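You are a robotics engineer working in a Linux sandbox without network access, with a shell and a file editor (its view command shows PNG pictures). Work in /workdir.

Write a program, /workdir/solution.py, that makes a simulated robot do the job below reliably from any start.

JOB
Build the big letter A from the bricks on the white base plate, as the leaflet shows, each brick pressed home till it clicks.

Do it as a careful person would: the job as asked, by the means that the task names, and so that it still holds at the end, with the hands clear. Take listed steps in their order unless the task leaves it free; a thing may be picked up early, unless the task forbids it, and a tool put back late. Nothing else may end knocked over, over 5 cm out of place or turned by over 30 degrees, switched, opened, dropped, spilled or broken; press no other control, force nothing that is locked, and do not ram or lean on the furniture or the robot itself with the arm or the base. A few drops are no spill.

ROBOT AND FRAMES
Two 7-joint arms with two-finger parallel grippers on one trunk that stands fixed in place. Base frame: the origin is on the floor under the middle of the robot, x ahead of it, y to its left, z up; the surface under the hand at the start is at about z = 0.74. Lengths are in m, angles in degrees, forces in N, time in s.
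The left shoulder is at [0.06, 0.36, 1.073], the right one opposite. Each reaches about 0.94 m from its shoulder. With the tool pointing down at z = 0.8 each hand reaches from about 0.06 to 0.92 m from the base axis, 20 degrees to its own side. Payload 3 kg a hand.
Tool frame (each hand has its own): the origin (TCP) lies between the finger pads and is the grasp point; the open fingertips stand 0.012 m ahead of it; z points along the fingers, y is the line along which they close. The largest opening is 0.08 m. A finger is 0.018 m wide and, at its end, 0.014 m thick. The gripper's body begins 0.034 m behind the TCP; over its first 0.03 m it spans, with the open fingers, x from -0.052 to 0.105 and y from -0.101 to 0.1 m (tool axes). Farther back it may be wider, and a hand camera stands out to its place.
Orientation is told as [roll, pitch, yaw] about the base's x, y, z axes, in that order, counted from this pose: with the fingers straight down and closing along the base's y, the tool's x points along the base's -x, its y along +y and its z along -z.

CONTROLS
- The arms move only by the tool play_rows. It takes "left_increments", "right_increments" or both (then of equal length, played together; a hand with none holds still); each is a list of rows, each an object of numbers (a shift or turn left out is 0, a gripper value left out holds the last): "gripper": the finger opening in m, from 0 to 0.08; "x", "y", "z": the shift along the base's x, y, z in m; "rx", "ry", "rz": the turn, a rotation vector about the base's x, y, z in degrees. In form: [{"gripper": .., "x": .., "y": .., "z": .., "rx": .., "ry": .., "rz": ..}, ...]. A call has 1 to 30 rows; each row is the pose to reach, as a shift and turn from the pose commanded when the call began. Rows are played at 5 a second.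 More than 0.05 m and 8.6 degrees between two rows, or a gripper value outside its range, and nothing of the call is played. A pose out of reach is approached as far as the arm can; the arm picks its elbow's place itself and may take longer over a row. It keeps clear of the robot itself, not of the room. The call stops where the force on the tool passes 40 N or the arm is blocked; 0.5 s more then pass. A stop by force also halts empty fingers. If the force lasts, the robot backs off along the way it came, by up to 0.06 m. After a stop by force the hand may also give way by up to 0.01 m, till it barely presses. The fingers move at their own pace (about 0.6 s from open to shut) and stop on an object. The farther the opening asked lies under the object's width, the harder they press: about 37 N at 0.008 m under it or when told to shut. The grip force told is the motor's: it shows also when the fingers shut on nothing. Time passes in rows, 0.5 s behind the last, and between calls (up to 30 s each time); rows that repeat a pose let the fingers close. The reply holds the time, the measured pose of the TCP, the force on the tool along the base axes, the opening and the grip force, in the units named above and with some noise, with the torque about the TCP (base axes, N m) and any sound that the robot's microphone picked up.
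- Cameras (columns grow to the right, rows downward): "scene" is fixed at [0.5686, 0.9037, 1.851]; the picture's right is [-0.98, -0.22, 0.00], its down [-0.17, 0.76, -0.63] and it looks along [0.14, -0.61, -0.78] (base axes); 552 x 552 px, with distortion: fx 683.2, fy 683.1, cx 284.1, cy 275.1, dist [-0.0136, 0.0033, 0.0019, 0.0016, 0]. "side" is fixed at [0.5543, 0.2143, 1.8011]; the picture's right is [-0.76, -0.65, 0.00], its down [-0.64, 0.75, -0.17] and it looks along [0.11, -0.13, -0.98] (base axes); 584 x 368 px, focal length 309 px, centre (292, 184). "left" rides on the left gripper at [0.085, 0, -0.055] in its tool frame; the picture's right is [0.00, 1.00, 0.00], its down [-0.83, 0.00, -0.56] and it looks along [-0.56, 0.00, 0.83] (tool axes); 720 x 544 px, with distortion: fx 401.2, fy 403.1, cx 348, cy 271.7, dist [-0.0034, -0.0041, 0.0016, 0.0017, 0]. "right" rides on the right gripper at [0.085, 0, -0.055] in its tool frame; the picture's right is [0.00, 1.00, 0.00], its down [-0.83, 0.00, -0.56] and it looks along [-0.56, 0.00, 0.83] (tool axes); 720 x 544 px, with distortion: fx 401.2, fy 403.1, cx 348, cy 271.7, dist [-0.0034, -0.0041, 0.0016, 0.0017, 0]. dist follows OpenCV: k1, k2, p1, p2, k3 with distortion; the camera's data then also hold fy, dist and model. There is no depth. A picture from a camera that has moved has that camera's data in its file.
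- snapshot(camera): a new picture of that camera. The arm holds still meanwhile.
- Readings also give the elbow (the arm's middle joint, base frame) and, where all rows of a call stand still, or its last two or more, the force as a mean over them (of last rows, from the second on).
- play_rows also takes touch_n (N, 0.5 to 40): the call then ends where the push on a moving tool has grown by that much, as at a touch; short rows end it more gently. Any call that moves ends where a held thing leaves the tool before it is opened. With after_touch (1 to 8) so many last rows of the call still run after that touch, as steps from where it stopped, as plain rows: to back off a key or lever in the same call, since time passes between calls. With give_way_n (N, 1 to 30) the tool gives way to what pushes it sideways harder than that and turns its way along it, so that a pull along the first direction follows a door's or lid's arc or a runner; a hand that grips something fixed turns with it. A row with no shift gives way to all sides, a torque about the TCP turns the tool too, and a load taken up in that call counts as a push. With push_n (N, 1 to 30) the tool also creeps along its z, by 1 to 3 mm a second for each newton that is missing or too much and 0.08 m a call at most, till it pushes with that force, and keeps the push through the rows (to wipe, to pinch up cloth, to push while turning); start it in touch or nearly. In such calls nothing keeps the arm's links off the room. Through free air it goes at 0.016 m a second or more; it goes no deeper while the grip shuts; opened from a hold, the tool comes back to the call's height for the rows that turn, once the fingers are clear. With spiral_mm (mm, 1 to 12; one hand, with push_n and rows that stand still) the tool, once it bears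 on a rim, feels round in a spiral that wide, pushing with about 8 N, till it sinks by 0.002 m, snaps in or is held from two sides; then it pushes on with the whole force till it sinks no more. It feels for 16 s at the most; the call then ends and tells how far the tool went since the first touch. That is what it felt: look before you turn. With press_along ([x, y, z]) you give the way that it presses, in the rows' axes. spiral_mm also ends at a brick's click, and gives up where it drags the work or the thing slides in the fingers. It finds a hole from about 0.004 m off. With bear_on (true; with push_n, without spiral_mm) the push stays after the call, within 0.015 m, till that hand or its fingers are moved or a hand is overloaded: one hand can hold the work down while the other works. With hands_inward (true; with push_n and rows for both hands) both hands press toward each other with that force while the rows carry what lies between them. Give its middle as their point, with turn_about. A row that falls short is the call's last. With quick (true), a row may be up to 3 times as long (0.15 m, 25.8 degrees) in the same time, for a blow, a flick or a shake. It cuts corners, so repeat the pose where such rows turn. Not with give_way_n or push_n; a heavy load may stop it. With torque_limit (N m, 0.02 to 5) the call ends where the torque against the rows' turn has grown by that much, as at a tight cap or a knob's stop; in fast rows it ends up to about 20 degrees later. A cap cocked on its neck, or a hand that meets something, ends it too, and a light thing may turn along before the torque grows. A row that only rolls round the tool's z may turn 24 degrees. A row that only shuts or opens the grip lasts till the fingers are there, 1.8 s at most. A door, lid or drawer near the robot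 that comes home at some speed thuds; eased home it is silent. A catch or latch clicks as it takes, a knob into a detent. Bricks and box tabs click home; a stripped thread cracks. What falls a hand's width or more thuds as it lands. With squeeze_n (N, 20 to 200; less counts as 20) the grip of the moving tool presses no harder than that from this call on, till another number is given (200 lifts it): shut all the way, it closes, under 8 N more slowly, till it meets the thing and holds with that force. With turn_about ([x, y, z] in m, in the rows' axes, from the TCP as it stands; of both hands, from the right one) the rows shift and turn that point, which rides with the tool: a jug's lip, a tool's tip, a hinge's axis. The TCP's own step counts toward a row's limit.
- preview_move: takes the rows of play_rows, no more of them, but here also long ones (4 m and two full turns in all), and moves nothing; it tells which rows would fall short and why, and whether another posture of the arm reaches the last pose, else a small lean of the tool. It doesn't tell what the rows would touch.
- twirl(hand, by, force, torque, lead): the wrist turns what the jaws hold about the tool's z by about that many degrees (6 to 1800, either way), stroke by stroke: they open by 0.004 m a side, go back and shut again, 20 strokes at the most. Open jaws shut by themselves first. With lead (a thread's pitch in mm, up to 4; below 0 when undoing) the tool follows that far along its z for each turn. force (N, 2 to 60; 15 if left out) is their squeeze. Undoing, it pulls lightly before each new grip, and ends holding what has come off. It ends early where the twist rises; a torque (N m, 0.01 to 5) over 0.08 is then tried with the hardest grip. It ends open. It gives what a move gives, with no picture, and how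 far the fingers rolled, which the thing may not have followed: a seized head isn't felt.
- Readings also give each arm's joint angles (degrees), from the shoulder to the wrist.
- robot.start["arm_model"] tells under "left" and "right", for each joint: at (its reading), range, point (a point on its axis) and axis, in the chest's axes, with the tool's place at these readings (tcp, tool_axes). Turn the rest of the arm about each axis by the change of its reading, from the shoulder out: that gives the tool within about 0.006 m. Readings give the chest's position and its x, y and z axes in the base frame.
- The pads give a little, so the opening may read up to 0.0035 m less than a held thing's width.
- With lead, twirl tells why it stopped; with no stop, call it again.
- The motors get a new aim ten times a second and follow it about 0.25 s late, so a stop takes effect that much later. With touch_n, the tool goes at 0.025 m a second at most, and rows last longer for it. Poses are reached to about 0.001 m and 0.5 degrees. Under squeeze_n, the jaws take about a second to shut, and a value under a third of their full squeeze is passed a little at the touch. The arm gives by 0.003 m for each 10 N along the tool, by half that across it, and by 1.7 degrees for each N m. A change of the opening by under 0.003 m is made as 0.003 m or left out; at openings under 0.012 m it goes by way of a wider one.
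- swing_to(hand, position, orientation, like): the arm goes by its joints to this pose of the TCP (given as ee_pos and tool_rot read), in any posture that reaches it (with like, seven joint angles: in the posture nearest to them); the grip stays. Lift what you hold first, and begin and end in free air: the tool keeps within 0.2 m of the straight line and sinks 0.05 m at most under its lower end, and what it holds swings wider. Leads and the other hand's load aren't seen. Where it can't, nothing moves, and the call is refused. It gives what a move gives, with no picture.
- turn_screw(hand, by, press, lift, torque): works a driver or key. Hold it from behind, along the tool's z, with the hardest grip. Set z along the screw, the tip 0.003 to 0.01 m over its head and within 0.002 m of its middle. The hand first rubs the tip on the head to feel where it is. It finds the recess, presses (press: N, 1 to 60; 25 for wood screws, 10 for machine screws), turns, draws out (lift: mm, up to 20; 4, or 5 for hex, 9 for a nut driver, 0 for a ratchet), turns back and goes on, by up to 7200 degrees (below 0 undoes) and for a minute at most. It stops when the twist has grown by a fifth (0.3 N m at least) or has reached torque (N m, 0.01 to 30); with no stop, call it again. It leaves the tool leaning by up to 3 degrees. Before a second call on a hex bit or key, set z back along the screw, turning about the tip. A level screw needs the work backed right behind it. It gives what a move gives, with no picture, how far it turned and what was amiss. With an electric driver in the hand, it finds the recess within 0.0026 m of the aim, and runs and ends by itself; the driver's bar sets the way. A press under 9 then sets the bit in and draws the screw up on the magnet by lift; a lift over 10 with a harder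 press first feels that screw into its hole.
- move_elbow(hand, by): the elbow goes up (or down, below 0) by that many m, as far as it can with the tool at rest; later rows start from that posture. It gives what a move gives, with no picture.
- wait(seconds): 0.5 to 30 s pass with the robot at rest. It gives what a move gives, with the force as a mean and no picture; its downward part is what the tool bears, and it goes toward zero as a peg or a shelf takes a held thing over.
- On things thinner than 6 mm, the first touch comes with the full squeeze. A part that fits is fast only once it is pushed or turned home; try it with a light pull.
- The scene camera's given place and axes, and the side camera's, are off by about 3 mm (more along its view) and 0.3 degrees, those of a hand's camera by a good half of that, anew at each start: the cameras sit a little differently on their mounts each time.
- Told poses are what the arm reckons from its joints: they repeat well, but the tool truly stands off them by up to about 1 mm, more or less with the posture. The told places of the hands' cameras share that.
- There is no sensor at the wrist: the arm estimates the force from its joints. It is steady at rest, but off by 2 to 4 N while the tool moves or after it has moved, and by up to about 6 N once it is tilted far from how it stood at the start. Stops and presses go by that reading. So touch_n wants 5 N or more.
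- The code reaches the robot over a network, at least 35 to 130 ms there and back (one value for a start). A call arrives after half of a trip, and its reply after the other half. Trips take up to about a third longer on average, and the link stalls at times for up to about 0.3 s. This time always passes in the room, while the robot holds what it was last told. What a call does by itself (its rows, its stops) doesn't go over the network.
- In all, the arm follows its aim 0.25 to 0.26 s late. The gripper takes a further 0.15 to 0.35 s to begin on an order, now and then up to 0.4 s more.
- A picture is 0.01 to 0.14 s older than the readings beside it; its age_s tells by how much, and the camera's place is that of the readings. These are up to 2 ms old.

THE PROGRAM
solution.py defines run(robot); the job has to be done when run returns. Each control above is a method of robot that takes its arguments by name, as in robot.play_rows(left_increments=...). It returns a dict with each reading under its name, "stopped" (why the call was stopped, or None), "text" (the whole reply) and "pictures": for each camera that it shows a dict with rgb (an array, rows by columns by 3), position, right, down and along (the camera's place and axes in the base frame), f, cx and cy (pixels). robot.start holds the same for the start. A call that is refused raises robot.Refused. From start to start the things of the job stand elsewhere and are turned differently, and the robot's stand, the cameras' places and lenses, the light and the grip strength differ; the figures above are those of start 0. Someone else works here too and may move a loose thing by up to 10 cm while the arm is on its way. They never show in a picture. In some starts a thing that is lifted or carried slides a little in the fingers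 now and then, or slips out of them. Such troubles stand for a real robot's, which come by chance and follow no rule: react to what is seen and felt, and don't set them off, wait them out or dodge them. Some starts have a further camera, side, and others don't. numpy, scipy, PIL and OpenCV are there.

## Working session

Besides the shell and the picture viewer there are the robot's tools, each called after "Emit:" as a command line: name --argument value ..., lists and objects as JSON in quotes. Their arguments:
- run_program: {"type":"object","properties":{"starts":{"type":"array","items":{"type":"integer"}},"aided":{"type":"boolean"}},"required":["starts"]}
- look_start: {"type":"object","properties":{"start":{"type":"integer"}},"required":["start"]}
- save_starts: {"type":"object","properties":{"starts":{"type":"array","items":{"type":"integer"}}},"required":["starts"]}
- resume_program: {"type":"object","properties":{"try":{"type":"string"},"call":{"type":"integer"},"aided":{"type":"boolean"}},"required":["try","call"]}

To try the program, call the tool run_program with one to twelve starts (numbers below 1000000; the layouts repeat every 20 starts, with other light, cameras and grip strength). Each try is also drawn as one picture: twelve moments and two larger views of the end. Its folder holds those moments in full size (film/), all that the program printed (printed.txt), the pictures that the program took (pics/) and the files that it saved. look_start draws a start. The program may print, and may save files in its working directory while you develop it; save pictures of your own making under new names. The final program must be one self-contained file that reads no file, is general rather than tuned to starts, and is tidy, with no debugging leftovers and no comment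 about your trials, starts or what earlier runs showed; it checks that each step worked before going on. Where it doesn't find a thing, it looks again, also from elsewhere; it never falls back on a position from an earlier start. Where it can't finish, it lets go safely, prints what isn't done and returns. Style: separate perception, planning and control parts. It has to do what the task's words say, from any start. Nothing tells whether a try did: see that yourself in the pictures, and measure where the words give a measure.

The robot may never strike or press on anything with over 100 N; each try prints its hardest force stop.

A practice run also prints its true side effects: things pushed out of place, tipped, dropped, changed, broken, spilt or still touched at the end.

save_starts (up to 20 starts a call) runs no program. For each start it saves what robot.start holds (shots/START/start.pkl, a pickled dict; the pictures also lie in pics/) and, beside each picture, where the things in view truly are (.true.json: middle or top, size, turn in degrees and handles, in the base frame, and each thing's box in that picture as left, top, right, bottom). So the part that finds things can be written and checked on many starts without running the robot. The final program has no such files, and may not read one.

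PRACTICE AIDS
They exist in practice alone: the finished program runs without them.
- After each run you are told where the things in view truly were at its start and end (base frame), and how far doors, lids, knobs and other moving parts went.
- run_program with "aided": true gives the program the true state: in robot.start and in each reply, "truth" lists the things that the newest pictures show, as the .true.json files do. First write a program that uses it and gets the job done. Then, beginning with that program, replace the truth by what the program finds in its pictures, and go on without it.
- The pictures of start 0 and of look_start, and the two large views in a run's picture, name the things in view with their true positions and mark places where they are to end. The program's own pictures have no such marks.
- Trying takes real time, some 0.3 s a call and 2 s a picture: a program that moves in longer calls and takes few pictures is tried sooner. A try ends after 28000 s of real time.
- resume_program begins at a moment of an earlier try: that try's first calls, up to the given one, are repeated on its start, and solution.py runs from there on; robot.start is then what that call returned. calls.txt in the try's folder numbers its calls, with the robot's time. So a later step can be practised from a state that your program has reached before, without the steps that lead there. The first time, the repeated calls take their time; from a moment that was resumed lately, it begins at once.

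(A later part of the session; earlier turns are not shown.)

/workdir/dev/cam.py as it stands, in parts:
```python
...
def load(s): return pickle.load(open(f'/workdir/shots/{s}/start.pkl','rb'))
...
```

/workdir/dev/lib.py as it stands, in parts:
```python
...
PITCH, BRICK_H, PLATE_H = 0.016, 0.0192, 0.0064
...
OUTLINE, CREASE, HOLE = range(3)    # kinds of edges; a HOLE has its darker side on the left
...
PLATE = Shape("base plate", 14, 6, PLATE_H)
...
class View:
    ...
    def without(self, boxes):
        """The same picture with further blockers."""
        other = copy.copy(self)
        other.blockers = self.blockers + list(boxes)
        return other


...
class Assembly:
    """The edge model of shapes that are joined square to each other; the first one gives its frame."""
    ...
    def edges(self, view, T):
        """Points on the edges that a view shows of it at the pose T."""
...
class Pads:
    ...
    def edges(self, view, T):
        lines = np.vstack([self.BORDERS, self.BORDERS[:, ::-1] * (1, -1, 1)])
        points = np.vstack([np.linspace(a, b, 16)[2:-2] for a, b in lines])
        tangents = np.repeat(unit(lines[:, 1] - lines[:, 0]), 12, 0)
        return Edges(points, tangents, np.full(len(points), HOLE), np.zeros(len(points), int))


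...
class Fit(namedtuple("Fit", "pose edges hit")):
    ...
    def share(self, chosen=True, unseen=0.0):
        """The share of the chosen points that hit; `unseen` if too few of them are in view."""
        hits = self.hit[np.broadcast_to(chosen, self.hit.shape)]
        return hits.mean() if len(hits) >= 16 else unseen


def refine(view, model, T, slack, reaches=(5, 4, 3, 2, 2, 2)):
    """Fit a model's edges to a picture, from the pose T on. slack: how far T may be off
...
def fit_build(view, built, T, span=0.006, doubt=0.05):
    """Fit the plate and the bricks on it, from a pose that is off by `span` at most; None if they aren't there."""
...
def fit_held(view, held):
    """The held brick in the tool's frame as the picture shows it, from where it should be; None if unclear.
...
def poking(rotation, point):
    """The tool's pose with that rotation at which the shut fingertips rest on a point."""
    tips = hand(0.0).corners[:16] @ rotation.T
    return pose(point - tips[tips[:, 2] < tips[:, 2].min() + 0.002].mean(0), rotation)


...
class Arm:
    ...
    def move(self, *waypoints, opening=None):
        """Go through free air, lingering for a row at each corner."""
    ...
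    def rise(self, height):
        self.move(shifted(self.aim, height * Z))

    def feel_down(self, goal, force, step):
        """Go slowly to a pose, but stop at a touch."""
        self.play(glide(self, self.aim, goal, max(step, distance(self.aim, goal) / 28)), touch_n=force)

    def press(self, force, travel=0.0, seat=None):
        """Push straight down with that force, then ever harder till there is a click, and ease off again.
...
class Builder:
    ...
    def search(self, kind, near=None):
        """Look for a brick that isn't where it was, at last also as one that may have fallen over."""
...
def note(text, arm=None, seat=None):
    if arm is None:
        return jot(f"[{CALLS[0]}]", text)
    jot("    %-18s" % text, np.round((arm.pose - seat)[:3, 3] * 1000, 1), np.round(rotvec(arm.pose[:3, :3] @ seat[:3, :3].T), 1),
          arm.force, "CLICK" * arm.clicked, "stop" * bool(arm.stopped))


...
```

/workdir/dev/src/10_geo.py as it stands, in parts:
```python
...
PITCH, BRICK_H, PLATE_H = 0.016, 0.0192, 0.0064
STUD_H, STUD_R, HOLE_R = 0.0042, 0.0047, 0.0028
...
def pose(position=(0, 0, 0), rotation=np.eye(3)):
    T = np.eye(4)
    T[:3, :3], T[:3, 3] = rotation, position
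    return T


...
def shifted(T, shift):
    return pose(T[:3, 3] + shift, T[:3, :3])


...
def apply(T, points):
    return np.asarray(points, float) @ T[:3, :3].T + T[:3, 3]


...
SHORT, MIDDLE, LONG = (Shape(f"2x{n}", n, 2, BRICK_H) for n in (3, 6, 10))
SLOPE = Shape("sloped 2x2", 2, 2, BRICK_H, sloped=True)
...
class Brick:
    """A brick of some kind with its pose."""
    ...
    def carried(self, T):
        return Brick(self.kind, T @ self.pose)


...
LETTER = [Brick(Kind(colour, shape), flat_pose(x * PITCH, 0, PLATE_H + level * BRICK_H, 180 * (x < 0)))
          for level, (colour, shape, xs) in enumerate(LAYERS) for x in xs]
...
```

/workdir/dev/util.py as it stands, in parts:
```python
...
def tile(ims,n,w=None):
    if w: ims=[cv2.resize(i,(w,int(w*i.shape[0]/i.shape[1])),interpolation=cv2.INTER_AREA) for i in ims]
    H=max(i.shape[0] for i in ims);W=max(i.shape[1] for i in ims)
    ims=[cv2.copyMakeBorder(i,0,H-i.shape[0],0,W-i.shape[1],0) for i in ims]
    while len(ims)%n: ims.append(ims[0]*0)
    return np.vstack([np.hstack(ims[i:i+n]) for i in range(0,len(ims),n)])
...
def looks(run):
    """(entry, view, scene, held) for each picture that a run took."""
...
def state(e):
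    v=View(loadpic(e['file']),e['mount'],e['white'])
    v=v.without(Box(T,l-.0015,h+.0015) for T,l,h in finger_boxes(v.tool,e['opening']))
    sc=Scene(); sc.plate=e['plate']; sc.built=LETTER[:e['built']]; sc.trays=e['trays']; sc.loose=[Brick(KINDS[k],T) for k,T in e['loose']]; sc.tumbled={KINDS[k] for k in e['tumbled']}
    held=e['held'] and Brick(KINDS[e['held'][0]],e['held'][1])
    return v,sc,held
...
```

```bash
cd /workdir/dev && export OMP_NUM_THREADS=1 OPENBLAS_NUM_THREADS=1 && cat > t19.py <<'E'
"""held-brick fits: rotation in the tool frame, by shape"""
from util import *
import collections
rows=collections.defaultdict(list)
for run in sys.argv[1:]:
    L=looks(run)
    for j,e in enumerate(L):
        if e['by']=='hover' and L[j-1]['by']=='approach':
            for k in (j,j+1):
                if L[k]['held'] is None: continue
                v,sc,held=state(L[k]); held=Brick(held.kind,e['held'][1])
                h=fit_held(v,held)
                if h is None: print(run,L[k]['call'],'none'); continue
                R=h.pose[:3,:3]
                up=R[:,2]  # brick's up in tool axes
                sw=np.degrees(np.arctan2(up[0],-up[2])); sw0=np.degrees(np.arctan2(held.pose[0,2],-held.pose[2,2]))
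                ax=R[:,0] if abs(R[0,0])>.7 else R[:,1]
                d=1000*(h.middle-held.middle)
                rows[h.shape.name,L[k]['by']].append((sw-round(sw/10)*10,sw0-round(sw/10)*10,np.degrees(up[1]),np.degrees(ax[1]/ax[0]),*d,1000*h.middle[1]))
                if h.shape in (LONG,SLOPE): print(run,L[k]['call'],h.shape.name,L[k]['by'],np.array(rows[h.shape.name,L[k]['by']][-1]))
print('swivel, swivel at pick, roll, yaw, dxyz vs pick, y')
for k,r in sorted(rows.items()):
    r=np.array(r); print(k,len(r),'median',np.median(r,0),'mad-sd',1.48*np.median(np.abs(r-np.median(r,0)),0))
E
timeout 550 python t19.py 021_start40 021_start41 021_start42 021_start43 021_start45 021_start46 021_start47 021_start49 021_start56
```

```text
021_start40 272 2x10 hover [ 0.12  0.15 -0.15 -0.08 -0.07 -0.01 -0.03 -0.01]
021_start40 274 2x10 set_on [ 0.07  0.15 -0.25 -0.07 -0.07  0.   -0.02  0.  ]
021_start40 478 sloped 2x2 hover [-0.47  0.01 -0.21  0.07  0.61  0.   -0.89  0.  ]
021_start40 480 sloped 2x2 set_on [-0.67  0.01 -0.33 -0.05  0.54  0.03 -0.77  0.03]
021_start40 520 sloped 2x2 hover [-0.5  -0.22  0.17  0.09  0.24 -0.02 -0.48 -0.02]
021_start40 522 sloped 2x2 set_on [-1.06 -0.22 -0.   -0.14  0.5   0.05 -0.5   0.05]
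021_start41 243 2x10 hover [-0.18 -0.14 -0.02 -0.05  0.15 -0.06 -0.15 -0.06]
021_start41 245 2x10 set_on [-0.24 -0.14 -0.02 -0.07  0.18 -0.06 -0.17 -0.06]
021_start41 408 sloped 2x2 hover [-0.8   0.03 -0.14  0.04  0.3  -0.01 -0.34 -0.01]
021_start41 410 sloped 2x2 set_on [-0.78  0.03 -0.35 -0.1   0.27  0.03 -0.32  0.03]
021_start41 444 sloped 2x2 hover [-0.83 -0.03  0.06 -0.21  0.19  0.01 -0.09  0.01]
021_start41 446 none
021_start42 225 2x10 hover [ 0.14  0.02 -0.01 -0.05 -0.02  0.    0.52  0.  ]
021_start42 227 2x10 set_on [ 0.13  0.02  0.07 -0.01 -0.02 -0.03  0.52 -0.03]
021_start42 385 sloped 2x2 hover [-1.77 -0.27 -0.53 -0.39  0.7  -0.03 -1.01 -0.03]
021_start42 387 none
021_start42 409 sloped 2x2 hover [-0.33  0.06  0.09  0.04  0.2  -0.04 -0.75 -0.04]
021_start42 411 sloped 2x2 set_on [-1.29  0.06  0.12  0.    0.34 -0.03 -0.48 -0.03]
021_start43 253 2x10 hover [ 0.06 -0.08  0.1   0.02  0.1  -0.01 -0.71 -0.01]
021_start43 255 2x10 set_on [ 0.05 -0.08  0.05  0.03  0.07  0.01 -0.65  0.01]
021_start45 210 2x10 hover [-0.    0.05 -0.   -0.    0.13 -0.03  4.2  -0.03]
021_start45 212 2x10 set_on [-0.02  0.05 -0.04  0.01  0.12 -0.02  4.21 -0.02]
021_start45 388 sloped 2x2 hover [-0.    0.21  0.15  0.3  -0.18 -0.06 -0.8  -0.06]
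021_start45 390 sloped 2x2 set_on [ 0.18  0.21  0.2   0.24 -0.17 -0.06 -0.88 -0.06]
021_start45 435 sloped 2x2 hover [-2.44 -2.03  0.07 -0.15  0.02 -0.02 -0.44 -0.02]
021_start45 437 sloped 2x2 set_on [-2.46 -2.03 -0.31 -0.45  0.01  0.03 -0.4   0.03]
021_start46 220 2x10 hover [-0.07 -0.03  0.   -0.01  0.33  0.06 -0.37  0.06]
021_start46 222 2x10 set_on [-0.06 -0.03 -0.05 -0.01  0.33  0.07 -0.39  0.07]
021_start46 408 sloped 2x2 hover [-0.44  0.17  0.16 -0.06  0.56  0.03 -0.55  0.03]
021_start46 410 sloped 2x2 set_on [-0.47  0.17  0.16 -0.03  0.5   0.01 -0.52  0.01]
021_start46 435 sloped 2x2 hover [-0.69  0.11  0.07  0.49  0.03  0.03 -0.32  0.03]
021_start46 437 sloped 2x2 set_on [ 1.68  0.11  0.02  0.36  0.18  0.05 -0.64  0.05]
021_start47 268 2x10 hover [-0.06 -0.16  0.07  0.32 -0.2   0.01 -0.58  0.01]
021_start47 270 2x10 set_on [-0.04 -0.16  0.06  0.3  -0.21  0.03 -0.59  0.03]
021_start47 441 sloped 2x2 hover [-0.38 -0.03  0.12  0.07  0.16  0.   -0.73  0.  ]
021_start47 443 sloped 2x2 set_on [-0.41 -0.03  0.22  0.15  0.16 -0.03 -0.72 -0.03]
021_start47 469 sloped 2x2 hover [-0.29 -0.09  0.25  0.06  0.46  0.01 -0.96  0.01]
021_start47 471 sloped 2x2 set_on [ 0.55 -0.09  0.54 -0.51  0.49  0.09 -1.06  0.09]
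021_start49 232 2x10 hover [ 0.3   0.34  0.05 -0.22 -0.19 -0.08 -0.36 -0.08]
021_start49 234 2x10 set_on [ 0.22  0.34  0.01 -0.23 -0.18 -0.06 -0.35 -0.06]
021_start49 397 sloped 2x2 hover [-0.49  0.13 -0.17 -0.14  0.24 -0.06 -0.34 -0.06]
021_start49 399 sloped 2x2 set_on [-0.42  0.13 -0.22 -0.29  0.08 -0.01 -0.27 -0.01]
021_start49 437 sloped 2x2 hover [-0.55 -0.04  0.26 -0.24  0.25 -0.01 -0.78 -0.01]
021_start49 439 sloped 2x2 set_on [-0.89 -0.04  0.26 -0.18  0.44 -0.03 -0.84 -0.03]
021_start56 221 2x10 hover [-0.26 -0.2   0.09 -0.14 -0.03 -0.01 -0.44 -0.01]
021_start56 223 2x10 set_on [-0.25 -0.2   0.07 -0.14 -0.   -0.   -0.46 -0.  ]
021_start56 427 sloped 2x2 hover [ 0.17  0.15 -0.    0.36 -0.61 -0.16 -0.52 -0.16]
021_start56 429 sloped 2x2 set_on [ 0.1   0.15 -0.13  0.21 -0.56 -0.11 -0.55 -0.11]
021_start56 452 sloped 2x2 hover [-1.14  0.14 -0.1  -0.12  0.59 -0.04 -0.99 -0.04]
021_start56 454 sloped 2x2 set_on [-1.95  0.14  0.06  0.04  0.61 -0.08 -0.94 -0.08]
swivel, swivel at pick, roll, yaw, dxyz vs pick, y
('2x10', 'hover') 9 median [-0.   -0.03  0.   -0.05 -0.02 -0.01 -0.36 -0.01] mad-sd [0.19 0.16 0.08 0.07 0.23 0.03 0.32 0.03]
('2x10', 'set_on') 9 median [-0.02 -0.03  0.01 -0.01 -0.   -0.   -0.35 -0.  ] mad-sd [0.14 0.16 0.08 0.08 0.18 0.04 0.35 0.04]
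('2x3', 'hover') 105 median [-0.39 -0.01  0.   -0.01  0.11 -0.04 -0.56 -0.04] mad-sd [0.26 0.16 0.12 0.15 0.32 0.04 0.28 0.04]
('2x3', 'lay_down') 1 median [-0.26 -0.15 -0.21 -0.07  1.11 -0.04 -0.67 -0.04] mad-sd [0. 0. 0. 0. 0. 0. 0. 0.]
('2x3', 'set_on') 104 median [-0.36 -0.01  0.    0.01  0.12 -0.04 -0.56 -0.04] mad-sd [0.29 0.16 0.15 0.14 0.35 0.06 0.31 0.06]
('2x6', 'hover') 8 median [-0.07 -0.02  0.17  0.01 -0.15 -0.05 -0.23 -0.05] mad-sd [0.11 0.12 0.07 0.13 0.75 0.04 0.23 0.04]
('2x6', 'set_on') 8 median [-0.05 -0.02  0.16  0.01 -0.2  -0.06 -0.24 -0.06] mad-sd [0.11 0.12 0.08 0.17 0.67 0.04 0.2  0.04]
('sloped 2x2', 'hover') 16 median [-0.5   0.02  0.07  0.04  0.24 -0.01 -0.64 -0.01] mad-sd [0.29 0.16 0.15 0.25 0.32 0.03 0.33 0.03]
('sloped 2x2', 'set_on') 14 median [-0.57  0.04  0.04 -0.04  0.3   0.   -0.59  0.  ] mad-sd [0.86 0.13 0.26 0.25 0.29 0.05 0.27 0.05]
```

```bash
cd /workdir && awk '/sloped 2x2 brick: /{c++} c>=1' runs/021_start56/notes.txt | cut -c1-200 | head -75
```

```text
[421] pink sloped 2x2 brick: right BUILD cost 4.3 open 0.056 hold [-2.  0. 20.] from [0.693 0.098 0.764] tilt 20 to [ 0.722 -0.1    0.92 ] tilt 20
[427]     hover 0.98 709 plate moved [ 0.3 -0.2 -0.1] 0.1
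    ready: seen seat - aimed (tool axes) [-0.09 -0.02  0.19] [ 0.1  -0.    0.17] hits 697 0.95
    touch              [0.  0.1 3.1] [0.1 0.1 0.1] [ 0.6 -1.4 -1.2]  stop
    pressed            [0.4 0.2 2.9] [ 0.2 -0.1  0.1] [-2.6 -2.2 10.7]  
    pressed            [0.3 0.4 0.2] [ 0.2 -0.2  0.1] [ 0.1 -0.8 10.4] CLICK 
    eased              [0.3 0.4 0.2] [ 0.2 -0.2  0.1] [ 1.  -0.7 -2.1]  
    after: seen seat - tool (tool axes) [0.2  0.12 0.12] [ 0.27  0.08 -0.01] hits 663 0.95
[438]     newest: 0.92 0.76 0.98
[439]     unwound right [22.6, 44.7, -8.2, 65.7, 20.9, 84.0, 44.6]
[446] pink sloped 2x2 brick: right BUILD cost 2.9 open 0.056 hold [-2.  0. 18.] from [0.542 0.173 0.761] tilt 1 to [ 0.698 -0.083  0.917] tilt 0
[452]     SLID 1.7 [ 0.6 -0.  -1. ] [-0.3  1.5 -0.2]
[452]     hover 0.95 956 plate moved [ 0.1 -0.1 -0.4] 0.1
    ready: seen seat - aimed (tool axes) [-0.36  0.11  0.63] [0.18 2.74 0.15] hits 911 0.91
    touch              [ 0.2 -0.   5.5] [ 0.  -0.1 -0.2] [-0.9  0.  -0.2]  stop
    pressed            [0.5 0.2 5.3] [-0.1 -0.4 -0.2] [-2.6 -1.  11.3]  
    pressed            [0.8 0.2 1.2] [-0.1 -0.4 -0.1] [-0.6 -1.9  8.7]  
    pressed            [0.8 0.2 1.2] [-0.1 -0.5 -0.1] [-3.9 -3.1 14.6]  
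    pressed            [0.9 0.3 1.2] [-0.1 -0.5 -0.2] [-5.5 -3.8 19.4]  
    pressed            [0.9 0.3 1.1] [-0.2 -0.6 -0.2] [-6.  -2.5 22.6]  
    pressed            [1.  0.4 1. ] [-0.1 -0.8 -0.2] [-8.3 -3.4 27.7]  
    eased              [1.  0.4 1. ] [-0.1 -0.8 -0.1] [ 0.  -0.9 -0.5]  
    after: seen seat - tool (tool axes) [-0.12 -0.04  0.49] [-0.21  0.62 -0.56] hits 889 0.92
[466]     caught? None None
    pressed            [0.6 0.1 0.8] [-0.  -0.4 -0.1] [-2.6 -1.2 16.2]  
    pressed            [0.7 0.2 0.8] [ 0.  -0.5 -0.1] [-4.9 -2.3 21.1]  
    pressed            [0.7 0.3 0.8] [ 0.1 -0.6 -0.1] [-6.1 -0.9 25.7]  
    pressed            [0.7 0.4 0.7] [ 0.1 -0.6 -0.1] [-8.  -1.8 30.9]  
    pressed            [1.  0.8 0.7] [ 0.1 -0.8 -0.1] [-9.1 -2.1 35.8]  
    pressed            [0.  0.3 0.9] [ 0.  -0.4  0.4] [-4.3 -2.7 16.7]  
    pressed            [0.  0.3 0.9] [ 0.  -0.5  0.3] [-3.9 -3.3 21.6]  
    pressed            [0.2 0.4 0.7] [-0.  -0.6  0.3] [-5.3 -3.6 26.5]  
    pressed            [0.2 0.5 0.7] [ 0.1 -0.8  0.3] [-7.  -3.1 31.5]  
    pressed            [0.6 1.1 0.9] [ 0.  -0.9  0.3] [-8.4 -3.1 36.1]  
[488] SETBACK the pink sloped 2x2 brick didn't click home
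[492]     not as aimed at stage 1: fresh False 0.000 0
[495]     not as aimed at stage 1: fresh False 0.000 0
[498]     not as aimed at stage 1: fresh False 0.000 0
[501]     not as aimed at stage 1: fresh False 0.000 0
[504]     not as aimed at stage 1: fresh False 0.000 0
[507]     not as aimed at stage 1: fresh False 0.000 0
[510]     not as aimed at stage 1: fresh False 0.000 0
[512] SETBACK no pink sloped 2x2 brick could be seen well enough
[516]     not as aimed at stage 1: fresh False 0.000 0
[519]     not as aimed at stage 1: fresh False 0.000 0
[522]     not as aimed at stage 1: fresh False 0.000 0
[525]     not as aimed at stage 1: fresh False 0.000 0
[528]     not as aimed at stage 1: fresh False 0.000 0
[531]     not as aimed at stage 1: fresh False 0.000 0
[534]     not as aimed at stage 1: fresh False 0.000 0
[536] SETBACK no pink sloped 2x2 brick could be seen well enough
[540]     not as aimed at stage 1: fresh False 0.000 0
[543]     not as aimed at stage 1: fresh False 0.000 0
[546]     not as aimed at stage 1: fresh False 0.000 0
[549]     not as aimed at stage 1: fresh False 0.000 0
[552]     not as aimed at stage 1: fresh False 0.000 0
[555]     not as aimed at stage 1: fresh False 0.000 0
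[558]     not as aimed at stage 1: fresh False 0.000 0
[560] SETBACK no pink sloped 2x2 brick could be seen well enough
[564]     not as aimed at stage 1: fresh False 0.000 0
[567]     not as aimed at stage 1: fresh False 0.000 0
[570]     not as aimed at stage 1: fresh False 0.000 0
[573]     not as aimed at stage 1: fresh False 0.000 0
[576]     not as aimed at stage 1: fresh False 0.000 0
[579]     not as aimed at stage 1: fresh False 0.000 0
[582]     not as aimed at stage 1: fresh False 0.000 0
[584] SETBACK no pink sloped 2x2 brick could be seen well enough
[588]     not as aimed at stage 1: fresh False 0.000 0
[591]     not as aimed at stage 1: fresh False 0.000 0
[594]     not as aimed at stage 1: fresh False 0.000 0
[597]     not as aimed at stage 1: fresh False 0.000 0
[600]     not as aimed at stage 1: fresh False 0.000 0
[603]     not as aimed at stage 1: fresh False 0.000 0
[606]     not as aimed at stage 1: fresh False 0.000 0
[608] SETBACK no pink sloped 2x2 brick could be seen well enough
```

```bash
cd /workdir && awk '/sloped 2x2 brick: /{c++} c>=1' runs/021_start42/notes.txt | cut -c1-200 | head -40; tail -30 runs/021_start56/calls.txt | head -5; sed -n 486,492p runs/021_start56/calls.txt | cut -c1-300
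```

```text
[379] pink sloped 2x2 brick: left BUILD cost 1.7 open 0.056 hold [-2.  0. 18.] from [0.619 0.238 0.762] tilt 1 to [ 0.609 -0.001  0.917] tilt 0
[385]     SLID 1.8 [ 0.7 -0.  -1. ] [-0.5  1.6 -0.1]
[385]     hover 0.94 934 plate moved [ 0.9 -0.4  0.4] 0.2
    ready: seen seat - aimed (tool axes) [-0.28  0.1   0.3 ] [0.07 1.86 0.21] hits 838 0.94
    touch              [ 0.  -0.4  3.8] [ 0.  -0.4  0.1] [-1.4 -2.2  2.1]  stop
    pressed            [ 0.  -0.5  1.3] [ 0.  -0.4  0.1] [-4.  -0.9  9.7]  
    pressed            [ 0.3 -0.7  1. ] [-0.2 -0.6  0. ] [-4.  -1.8 12.9] CLICK 
    eased              [ 0.4 -0.4  1. ] [-0.1 -0.5 -0.3] [-1.5 -2.1  0.7]  
    after: held False build True
[396]     newest: 0.91 0.9 0.99
[403] pink sloped 2x2 brick: left BUILD cost 0.5 open 0.056 hold [-2.  0. 18.] from [0.454 0.275 0.762] tilt 0 to [ 0.637 -0.011  0.917] tilt 0
[409]     hover 0.82 725 plate moved [-0.3 -0.1  0.3] 0.0
    ready: seen seat - aimed (tool axes) [-0.07 -0.02 -0.08] [-0.01 -1.45 -0.03] hits 609 0.73
    touch              [-0.2  0.6  3.7] [0.  0.3 0.2] [-2.2 -1.1  0.3] CLICK stop
    eased              [-0.2  0.6  3.7] [0.  0.3 0.2] [-2.2 -1.1  0.3] CLICK stop
    after: seen seat - tool (tool axes) [2.74 0.15 1.92] [-0.42  3.68 -0.15] hits 645 0.74
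[417]     newest: 0.76 0.24 1.00
[420]     view right [ 0.56 -0.01  1.04] missing []
[421]     newest: 0.79 0.38 0.88
[423]     view right [0.64 0.07 1.04] missing []
[424]     newest: 0.79 0.21 0.98
[426]     view right [ 0.64 -0.09  1.04] missing []
[427]     newest: 0.86 0.45 1.00
[430]     view left [0.5  0.27 1.08] missing []
[431]     newest: 0.92 0.0 0.00
[433]     view right [ 0.5  -0.27  1.08] missing []
[434]     newest: 0.9 0.69 1.00
775 652.1 s play_rows
776 652.2 s snapshot
777 652.7 s preview_move
778 653.5 s play_rows
779 653.5 s snapshot
486 524.1 s play_rows
487 525.0 s play_rows
488 525.8 s play_rows
489 525.9 s preview_move
490 527.3 s play_rows
491 527.4 s snapshot
492 527.8 s preview_move
```

```bash
cd /workdir/dev && cat t14.py | head -30; python - <<'E'
from util import *
ims=[]
for run,calls in (('021_start42',(396,409,411,414,417,424)),('021_start56',(452,454,463,466,491))):
    L=looks(run)
    print([ (e['call'],e['by']) for e in L if calls[0]-1<=e['call']<=calls[-1]+1])
    for c in calls:
        e=min(L,key=lambda e:abs(e['call']-c))
        im=cv2.imread(e['file']); cv2.putText(im,f"{run[-2:]} {e['call']} {e['by']}",(10,30),0,1,(0,0,255),2); ims.append(im)
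cv2.imwrite('a.png',tile(ims,4,480))
E
```

```text
from util import *
L=looks(sys.argv[1]); ims=[]
for e in L:
    if e['call'] in map(int,sys.argv[2:]):
        v,sc,held=state(e); fits=[]
        if held:
            h,f=heldfit(v,held); fits.append(f); print(e['call'],e['by'],'held',show(h.pose),round(f.share(),2)); v=v.without([h.carried(v.tool).box])
        f=fit_build(v,sc.built,sc.plate)
        print(e['call'],'prior',show(sc.plate),'mount',show(inverse(CAMERA_MOUNT)@e['mount']))
        if f: fits.append(f); print('   plate',show(f.pose),round(f.share(),2))
        else: fits.append(refine(v,Assembly(PLATE,sc.built),sc.plate,[1e-5]*6,(2,)))
        ims.append(draw(v,fits,2))
cv2.imwrite('a.png',tile(ims,min(2,len(ims)),1440 if len(ims)==1 else 960))
[(396, 'confirm'), (399, 'approach'), (402, 'approach'), (409, 'hover'), (411, 'set_on'), (414, 'set_on'), (417, 'confirm'), (421, 'views'), (424, 'views')]
[(452, 'hover'), (454, 'set_on'), (464, 'set_on'), (466, 'is_caught'), (491, 'approach')]
```

View /workdir/dev/a.png

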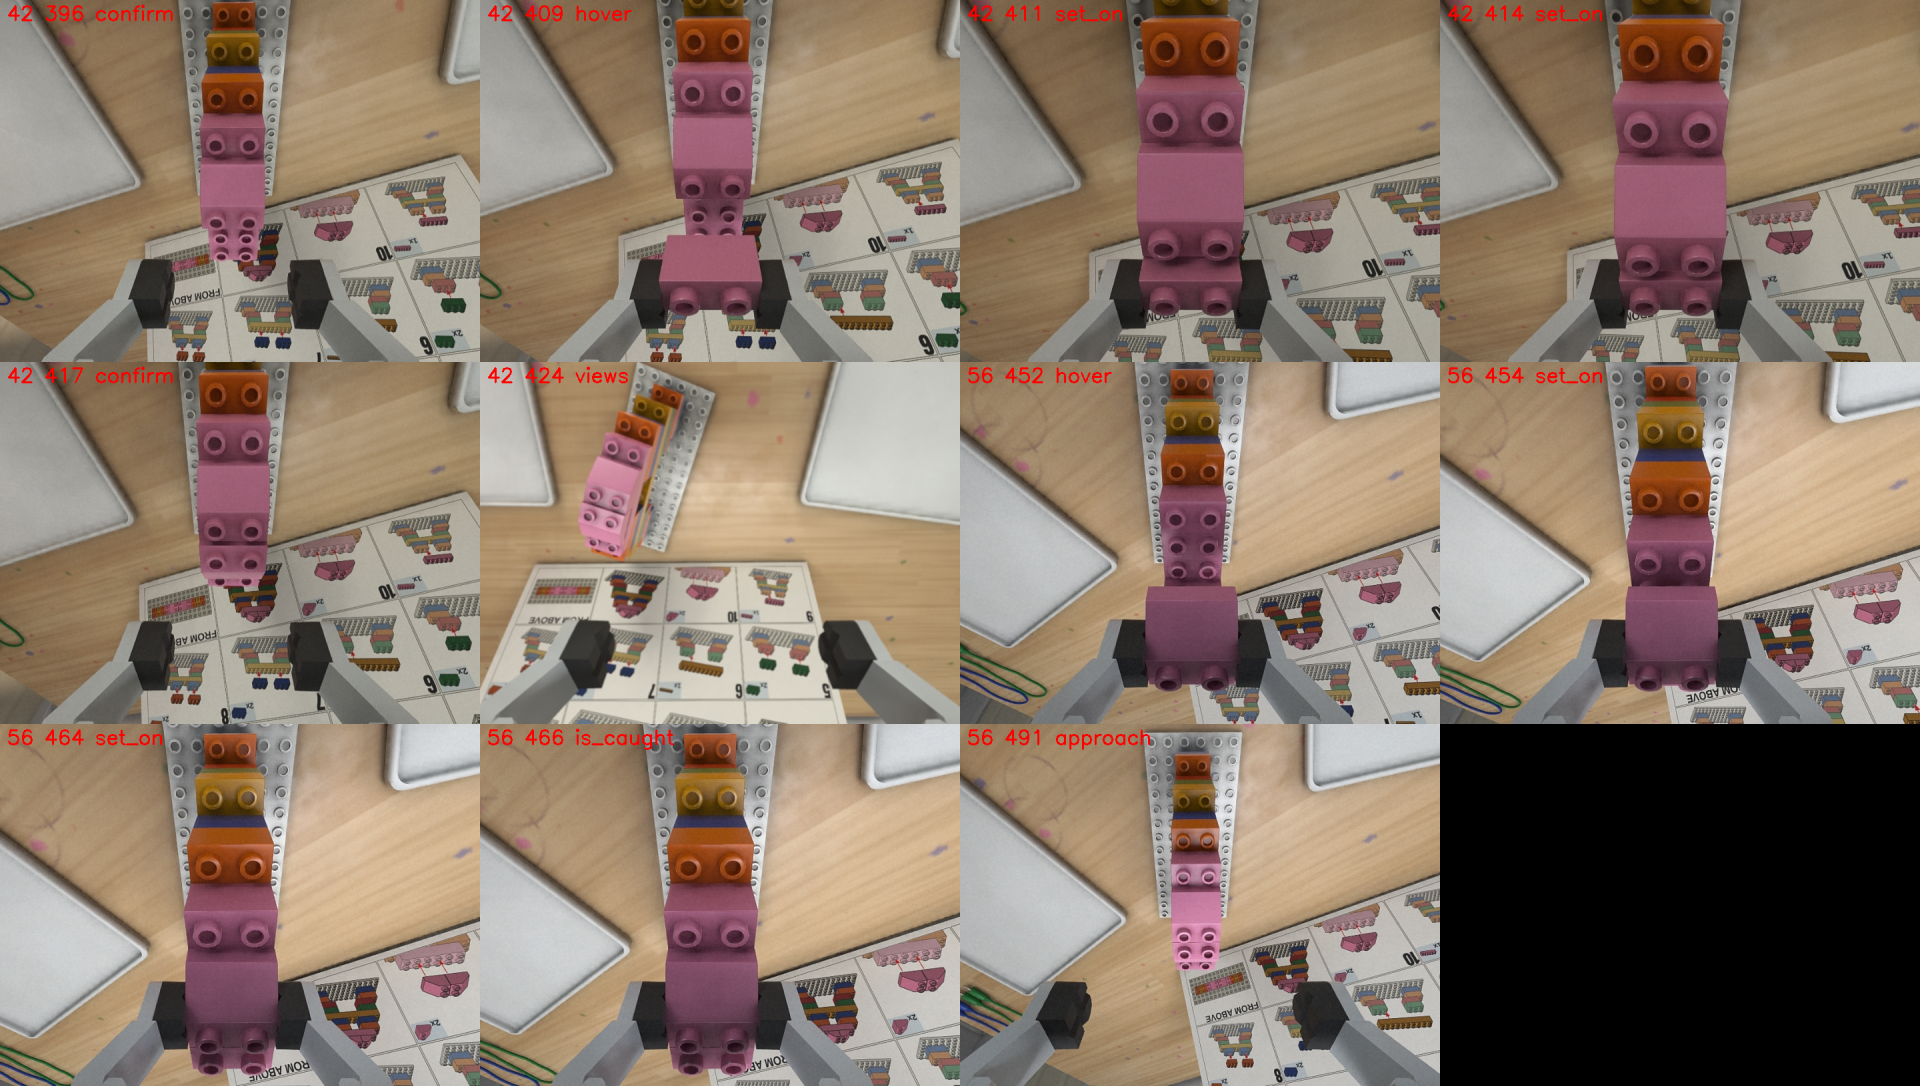

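```bash
cd /workdir/dev && cat > s1.py <<'E'
def carry_on(robot, b, arm, slot):
    def truth(tag):
        r = robot.snapshot(camera="scene")
        for t in r["truth"]:
            if "slop" in t["name"] or "six" in t["name"] or "plate" in t["name"]:
                print(tag, {k: v for k, v in t.items() if k not in ("box", "handles")})
        print(tag, r.get("heard"))
    arm.held = None
    arm.rise(0.05)
    truth("start")
    rot = arm.aim[:3, :3]
    for sl, dx in ((LETTER[14], -0.008), (LETTER[15], -0.008), (LETTER[15], 0.002), (LETTER[15], -0.008)):
        place = sl.carried(b.scene.plate).pose
        tool = poking(rot, apply(place, (dx, 0, BRICK_H + STUD_H)))
        arm.move(shifted(tool, 0.02 * Z), shifted(tool, 0.007 * Z))
        arm.feel_down(shifted(tool, -0.008 * Z), 6, 0.001)
        note("touch", arm, tool)
        print("clicked", arm.press(22, 0, tool))
        arm.rise(0.03)
    truth("end")
E
python mkresume.py 021_start56 488 s1.py
```

```text
466 is_caught 15
```

Emit:
resume_program --try "021_start56" --call 488 --aided true

```text
start 56: the program ran to its end; ended at 574 s after 38 calls; force stops 0; side effects: none; picture: runs/023_start56/film.png
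truly, at the start (base frame, m): white base plate middle [0.707, -0.098, 0.745], turned 145.0 degrees; blue two-by-three brick middle [0.609, -0.366, 0.757], turned 95.0 degrees; blue two-by-three brick middle [0.537, -0.305, 0.757], turned -77.0 degrees; orange two-by-three brick middle [0.65, -0.441, 0.757], turned 48.0 degrees; orange two-by-three brick middle [0.6, 0.324, 0.757], turned -115.0 degrees; red two-by-three brick middle [0.546, -0.386, 0.757], turned -84.0 degrees; red two-by-three brick middle [0.62, -0.295, 0.757], turned -77.0 degrees; green two-by-three brick middle [0.62, 0.141, 0.757], turned -105.0 degrees; green two-by-three brick middle [0.57, 0.248, 0.757], turned -106.0 degrees; yellow two-by-ten brick middle [0.739, 0.218, 0.757], turned -111.0 degrees; blue two-by-three brick middle [0.649, 0.218, 0.757], turned -111.0 degrees; blue two-by-three brick middle [0.678, 0.294, 0.757], turned -108.0 degrees; orange two-by-three brick middle [0.722, -0.449, 0.757], turned -90.0 degrees; orange two-by-three brick middle [0.555, -0.468, 0.757], turned -83.0 degrees; pink two-by-six brick middle [0.707, -0.32, 0.757], turned -87.0 degrees; pink two-by-two sloped brick middle [0.541, 0.171, 0.757], turned -106.0 degrees
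truly, at the end (base frame, m): white base plate middle [0.714, -0.089, 0.745], turned 146.0 degrees; blue two-by-three brick middle [0.655, -0.049, 0.759], turned 146.0 degrees; blue two-by-three brick middle [0.774, -0.129, 0.759], turned -34.0 degrees; orange two-by-three brick middle [0.655, -0.048, 0.778], turned 146.0 degrees; orange two-by-three brick middle [0.684, -0.063, 0.874], turned -34.0 degrees; red two-by-three brick middle [0.669, -0.056, 0.797], turned -34.0 degrees; red two-by-three brick middle [0.762, -0.119, 0.797], turned -34.0 degrees; green two-by-three brick middle [0.762, -0.118, 0.816], turned 146.0 degrees; green two-by-three brick middle [0.669, -0.056, 0.816], turned -34.0 degrees; yellow two-by-ten brick middle [0.716, -0.087, 0.835], turned -34.0 degrees; blue two-by-three brick middle [0.684, -0.064, 0.855], turned -34.0 degrees; blue two-by-three brick middle [0.75, -0.108, 0.855], turned -34.0 degrees; orange two-by-three brick middle [0.775, -0.129, 0.778], turned -34.0 degrees; orange two-by-three brick middle [0.75, -0.108, 0.874], turned -34.0 degrees; pink two-by-six brick middle [0.718, -0.085, 0.893], turned -34.0 degrees; pink two-by-two sloped brick middle [0.705, -0.075, 0.912], turned 146.0 degrees
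start {'name': 'white base plate', 'centre': [0.711, -0.09, 0.745], 'size': [0.224, 0.096, 0.011], 'yaw': 146.0, 'tilt': 0, 'foot_top_z': [0.74, 0.751]}
start {'name': 'pink two-by-six brick', 'centre': [0.713, -0.088, 0.893], 'size': [0.096, 0.032, 0.023], 'yaw': -34.0, 'tilt': 1, 'foot_top_z': [0.881, 0.905]}
start {'name': 'pink two-by-two sloped brick', 'centre': [0.7, -0.079, 0.912], 'size': [0.032, 0.032, 0.023], 'yaw': 146.0, 'tilt': 1, 'foot_top_z': [0.9, 0.924]}
start None
clicked False
clicked True
clicked False
clicked False
end {'name': 'white base plate', 'centre': [0.714, -0.089, 0.745], 'size': [0.224, 0.096, 0.011], 'yaw': 146.0, 'tilt': 0, 'foot_top_z': [0.74, 0.751]}
end {'name': 'pink two-by-six brick', 'centre': [0.718, -0.085, 0.893], 'size': [0.096, 0.032, 0.023], 'yaw': -34.0, 'tilt': 2, 'foot_top_z': [0.881, 0.905]}
end {'name': 'pink two-by-two sloped brick', 'centre': [0.705, -0.075, 0.912], 'size': [0.032, 0.032, 0.023], 'yaw': 146.0, 'tilt': 2, 'foot_top_z': [0.9, 0.925]}
end None
```

```bash
cd /workdir/dev && cat ../runs/023_start56/notes.txt | cut -c1-150; cat > t20.py <<'E'
import re,glob,numpy as np
np.set_printoptions(precision=3,suppress=True,linewidth=200)
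def vec(s): return [np.array(x.split(),float) for x in re.findall(r'\[([^\]]*)\]',s)]
R=[]
for f in sorted(glob.glob('/workdir/runs/021_start*/notes.txt')):
    t0=None
    for l in open(f):
        m=re.search(r'brick: (left|right) BUILD.* to \[([^\]]*)\] tilt (\d+)',l)
        if m and 'refused' not in l: side=m[1]; P=np.array(m[2].split(),float); tilt=int(m[3])
        if l.strip().startswith('touch'): t0=vec(l)
        elif l.strip().startswith('eased'): t0=None
        elif l.strip().startswith('pressed') and t0 and 'stop' not in l and tilt==0:
            d,r,F=vec(l); S=np.array([.06,.36 if side=='left' else -.36,1.073])
            u=(P-S)[:2]; rr=np.linalg.norm(u); u/=rr; v=np.array([-u[1],u[0]])
            # planar elbow
            W=np.array([rr-.088,P[2]+.207-1.073]); D=np.linalg.norm(W); a,b=.3266,.3928
            ang=np.arctan2(W[1],W[0])+np.arccos(np.clip((a*a+D*D-b*b)/(2*a*D),-1,1)); E=a*np.array([np.cos(ang),np.sin(ang)])
            hs,he=1.073-P[2],1.073+E[1]-P[2]
            dd=(d-t0[0])[:2]
            R.append((dd@u,dd@v,F[:2]@u,F[:2]@v,F[2],rr*hs,(rr-E[0])*he,rr,P[2],hs*hs+he*he))
R=np.array(R); print(len(R))
for zl,zh in ((.75,.79),(.79,.83),(.83,.88),(.88,.95)):
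  for rl,rh in ((.4,.62),(.62,.7),(.7,.85)):
    s=R[(R[:,8]>zl)&(R[:,8]<=zh)&(R[:,7]>rl)&(R[:,7]<=rh)&(R[:,4]>10)]
    if len(s)>3: print(zl,rl,len(s),'d_r/Fz',np.median(s[:,0]/s[:,4]).round(3),'Fr/Fz',np.median(s[:,2]/s[:,4]).round(3),'d_t/Fz',np.median(s[:,1]/s[:,4]).round(3),'Ft/Fz',np.median(s[:,3]/s[:,4]).round(3),'g',np.median(s[:,5]+s[:,6]).round(3))
A=np.c_[R[:,2],R[:,4]*R[:,5],R[:,4]*R[:,6],np.ones(len(R))]
c=np.linalg.lstsq(A,R[:,0],rcond=None)[0]; print(c,np.std(R[:,0]-A@c))
A=np.c_[R[:,2],R[:,4]*(R[:,5]+R[:,6]),np.ones(len(R))]
c=np.linalg.lstsq(A,R[:,0],rcond=None)[0]; print(c,np.std(R[:,0]-A@c))
A=np.c_[R[:,0],R[:,4]*(R[:,5]+R[:,6]),np.ones(len(R))]
c=np.linalg.lstsq(A,R[:,2],rcond=None)[0]; print('force on disp',c,np.std(R[:,2]-A@c))
E
python t20.py
```

```text
    touch              [0.1 0.4 1.2] [-0.1 -0.3  0.1] [-1.   1.1 -1. ]  stop
    pressed            [0.6 0.7 1. ] [-0.  -0.6  0.1] [-6.1 -1.  15.1]  
    pressed            [0.6 0.7 1. ] [-0.  -0.7  0.1] [-5.5 -1.4 19.7]  
    pressed            [0.7 0.8 1. ] [ 0.  -0.9  0.1] [-7.1 -2.  24.6]  
    pressed            [0.7 0.8 1. ] [ 0.1 -0.9  0.1] [-8.4 -1.1 29.5]  
    pressed            [0.9 1.  1. ] [ 0.1 -0.9  0.1] [-9.9 -1.5 34. ]  
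    pressed            [1.2 1.3 0.9] [ 0.1 -1.1  0.1] [-10.1  -1.7  35.7]  
    touch              [ 0.  -0.   1.2] [ 0.2  0.1 -0. ] [ 1.3 -1.4  1.1]  stop
    pressed            [0.4 0.3 1.1] [ 0.2 -0.1 -0. ] [-4.2 -3.3 17.8]  
    pressed            [0.4 0.3 1. ] [ 0.2 -0.4 -0. ] [-3.9 -4.  22.1]  
    pressed            [0.5 0.4 1. ] [ 0.3 -0.4 -0. ] [-5. -3. 27.] CLICK 
    touch              [-0.4 -0.   1.5] [-0.2  0.2 -0.1] [ 0.  -0.2  0.2]  stop
    pressed            [0.6 0.6 1.3] [-0.2 -0.5 -0.1] [-3.2 -1.1 16.1]  
    pressed            [0.3 0.7 1.1] [-0.1 -0.7  0.3] [-5.6 -1.6 20.9]  
    pressed            [0.3 0.8 1.1] [-0.2 -1.   0.3] [-7.  -2.5 25.8]  
    pressed            [0.6 1.3 0.9] [-0.1 -1.1  0.3] [-8.7 -2.9 31. ]  
    pressed            [1.  1.8 0.9] [-0.1 -1.2  0.3] [-10.   -2.1  35.7]  
    touch              [0.  0.2 1.4] [ 0.3 -0.3  0.2] [ 0.3  0.1 -0.1]  stop
    pressed            [0.4 0.4 1.2] [ 0.5 -0.7  0.2] [-5.1 -0.7 15.8]  
    pressed            [0.5 0.4 1.2] [ 0.5 -0.9  0.2] [-4.5 -1.1 20.4]  
    pressed            [0.5 0.3 1.4] [ 0.5 -0.9  0.2] [-6.2 -1.9 25.5]  
    pressed            [0.6 0.6 1.4] [ 0.5 -1.1  0.2] [-7.5 -2.3 30.2]  
    pressed            [1.4 1.8 1.1] [ 0.3 -0.9  0.2] [-8.9 -2.  35.7]  
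339
0.75 0.4 23 d_r/Fz 0.073 Fr/Fz -0.225 d_t/Fz 0.006 Ft/Fz -0.006 g 0.349
0.75 0.62 47 d_r/Fz 0.067 Fr/Fz -0.249 d_t/Fz 0.001 Ft/Fz 0.03 g 0.372
0.75 0.7 29 d_r/Fz 0.076 Fr/Fz -0.21 d_t/Fz -0.005 Ft/Fz 0.018 g 0.399
0.79 0.4 17 d_r/Fz 0.034 Fr/Fz -0.159 d_t/Fz 0.005 Ft/Fz -0.015 g 0.327
0.79 0.62 43 d_r/Fz 0.064 Fr/Fz -0.219 d_t/Fz 0.004 Ft/Fz 0.009 g 0.356
0.79 0.7 26 d_r/Fz 0.059 Fr/Fz -0.277 d_t/Fz -0.0 Ft/Fz -0.026 g 0.354
0.83 0.4 11 d_r/Fz 0.046 Fr/Fz -0.279 d_t/Fz -0.005 Ft/Fz 0.036 g 0.308
0.83 0.62 56 d_r/Fz 0.064 Fr/Fz -0.237 d_t/Fz -0.002 Ft/Fz 0.013 g 0.331
0.83 0.7 36 d_r/Fz 0.039 Fr/Fz -0.261 d_t/Fz 0.001 Ft/Fz -0.033 g 0.32
0.88 0.62 17 d_r/Fz 0.036 Fr/Fz -0.241 d_t/Fz 0.003 Ft/Fz -0.02 g 0.273
0.88 0.7 17 d_r/Fz 0.034 Fr/Fz -0.26 d_t/Fz 0.01 Ft/Fz 0.002 g 0.286
[ 0.055  0.309  0.25  -0.419] 0.49678753346254345
[ 0.059  0.283 -0.427] 0.49705399886027013
force on disp [ 0.66  -0.879  0.429] 1.6687552139173352
```

```bash
cd /workdir/dev && export OMP_NUM_THREADS=1 OPENBLAS_NUM_THREADS=1 && cat > t21.py <<'E'
"""shares of right and aliased fits in hover pictures"""
from util import *
import lib
lib.log=lambda *a:None
out=[]
for run in sys.argv[2:]:
    for e in looks(run):
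        if e['by']!='hover': continue
        v,sc,held=state(e); h=fit_held(v,held) or held; v=v.without([h.carried(v.tool).box])
        f=fit_build(v,sc.built,sc.plate)
        if not f: print(run,e['call'],'none'); continue
        model=Assembly(PLATE,sc.built); S={}
        for i in range(-4,5):
            for j in range(-2,3):
                g=refine(v,model,f.pose@pose(PITCH*np.array([i,j,0])),(0.01,0.01,0.003,0.5,0.5,5),(3,2,2))
                S[i,j]=(g.share(),int(g.hit.sum()),g.share(g.edges.kinds!=HOLE),g.share(g.edges.kinds==HOLE))
        out.append((run,e['call'],len(sc.built),S))
pickle.dump(out,open(sys.argv[1],'wb'))
E
(timeout 560 python t21.py al1.pkl 021_start40 021_start41 021_start45 021_start42 &
timeout 560 python t21.py al2.pkl 021_start46 021_start47 021_start49 021_start56; wait); python - <<'E'
import pickle,numpy as np
np.set_printoptions(precision=2,suppress=True,linewidth=200)
D=pickle.load(open('al1.pkl','rb'))+pickle.load(open('al2.pkl','rb'))
for n in range(16):
    d=[x[3] for x in D if x[2]==n]
    if not d: continue
    right=np.array([s[0,0] for s in d]); 
    wrong=np.array([max((v for k,v in s.items() if k!=(0,0))) for s in d])
    print(n,len(d),'right min/med',right[:,0].min().round(2),np.median(right[:,0]).round(2),'body min',right[:,2].min().round(2),'| best wrong max/med',wrong[:,0].max().round(2),np.median(wrong[:,0]).round(2),'body max',max(v[2] for s in d for k,v in s.items() if k!=(0,0)).round(2),'least margin',(right-wrong)[:,0].min().round(2))
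E
```

```text
0 9 right min/med 0.92 0.98 body min 0.89 | best wrong max/med 0.99 0.98 body max 1.0 least margin -0.01
1 8 right min/med 0.88 0.95 body min 0.82 | best wrong max/med 0.99 0.75 body max 1.0 least margin -0.0
2 8 right min/med 0.94 0.98 body min 0.91 | best wrong max/med 0.88 0.85 body max 0.82 least margin 0.1
3 8 right min/med 0.91 0.96 body min 0.87 | best wrong max/med 0.85 0.7 body max 0.75 least margin 0.11
4 10 right min/med 0.92 0.97 body min 0.9 | best wrong max/med 0.85 0.82 body max 0.72 least margin 0.13
5 9 right min/med 0.9 0.97 body min 0.82 | best wrong max/med 0.81 0.72 body max 0.69 least margin 0.14
6 8 right min/med 0.92 0.99 body min 0.89 | best wrong max/med 0.86 0.84 body max 0.73 least margin 0.13
7 8 right min/med 0.9 0.95 body min 0.88 | best wrong max/med 0.86 0.64 body max 0.75 least margin 0.13
8 8 right min/med 0.85 0.88 body min 0.88 | best wrong max/med 0.67 0.58 body max 0.67 least margin 0.24
9 10 right min/med 0.93 0.98 body min 0.9 | best wrong max/med 0.97 0.96 body max 0.96 least margin 0.01
10 8 right min/med 0.9 0.94 body min 0.91 | best wrong max/med 0.84 0.76 body max 0.83 least margin 0.11
11 8 right min/med 0.91 0.94 body min 0.88 | best wrong max/med 0.74 0.71 body max 0.7 least margin 0.18
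12 8 right min/med 0.9 0.94 body min 0.92 | best wrong max/med 0.68 0.65 body max 0.69 least margin 0.24
13 8 right min/med 0.87 0.89 body min 0.86 | best wrong max/med 0.7 0.63 body max 0.67 least margin 0.22
14 8 right min/med 0.93 0.94 body min 0.89 | best wrong max/med 0.87 0.85 body max 0.85 least margin 0.07
15 8 right min/med 0.85 0.89 body min 0.83 | best wrong max/med 0.66 0.56 body max 0.62 least margin 0.28
```

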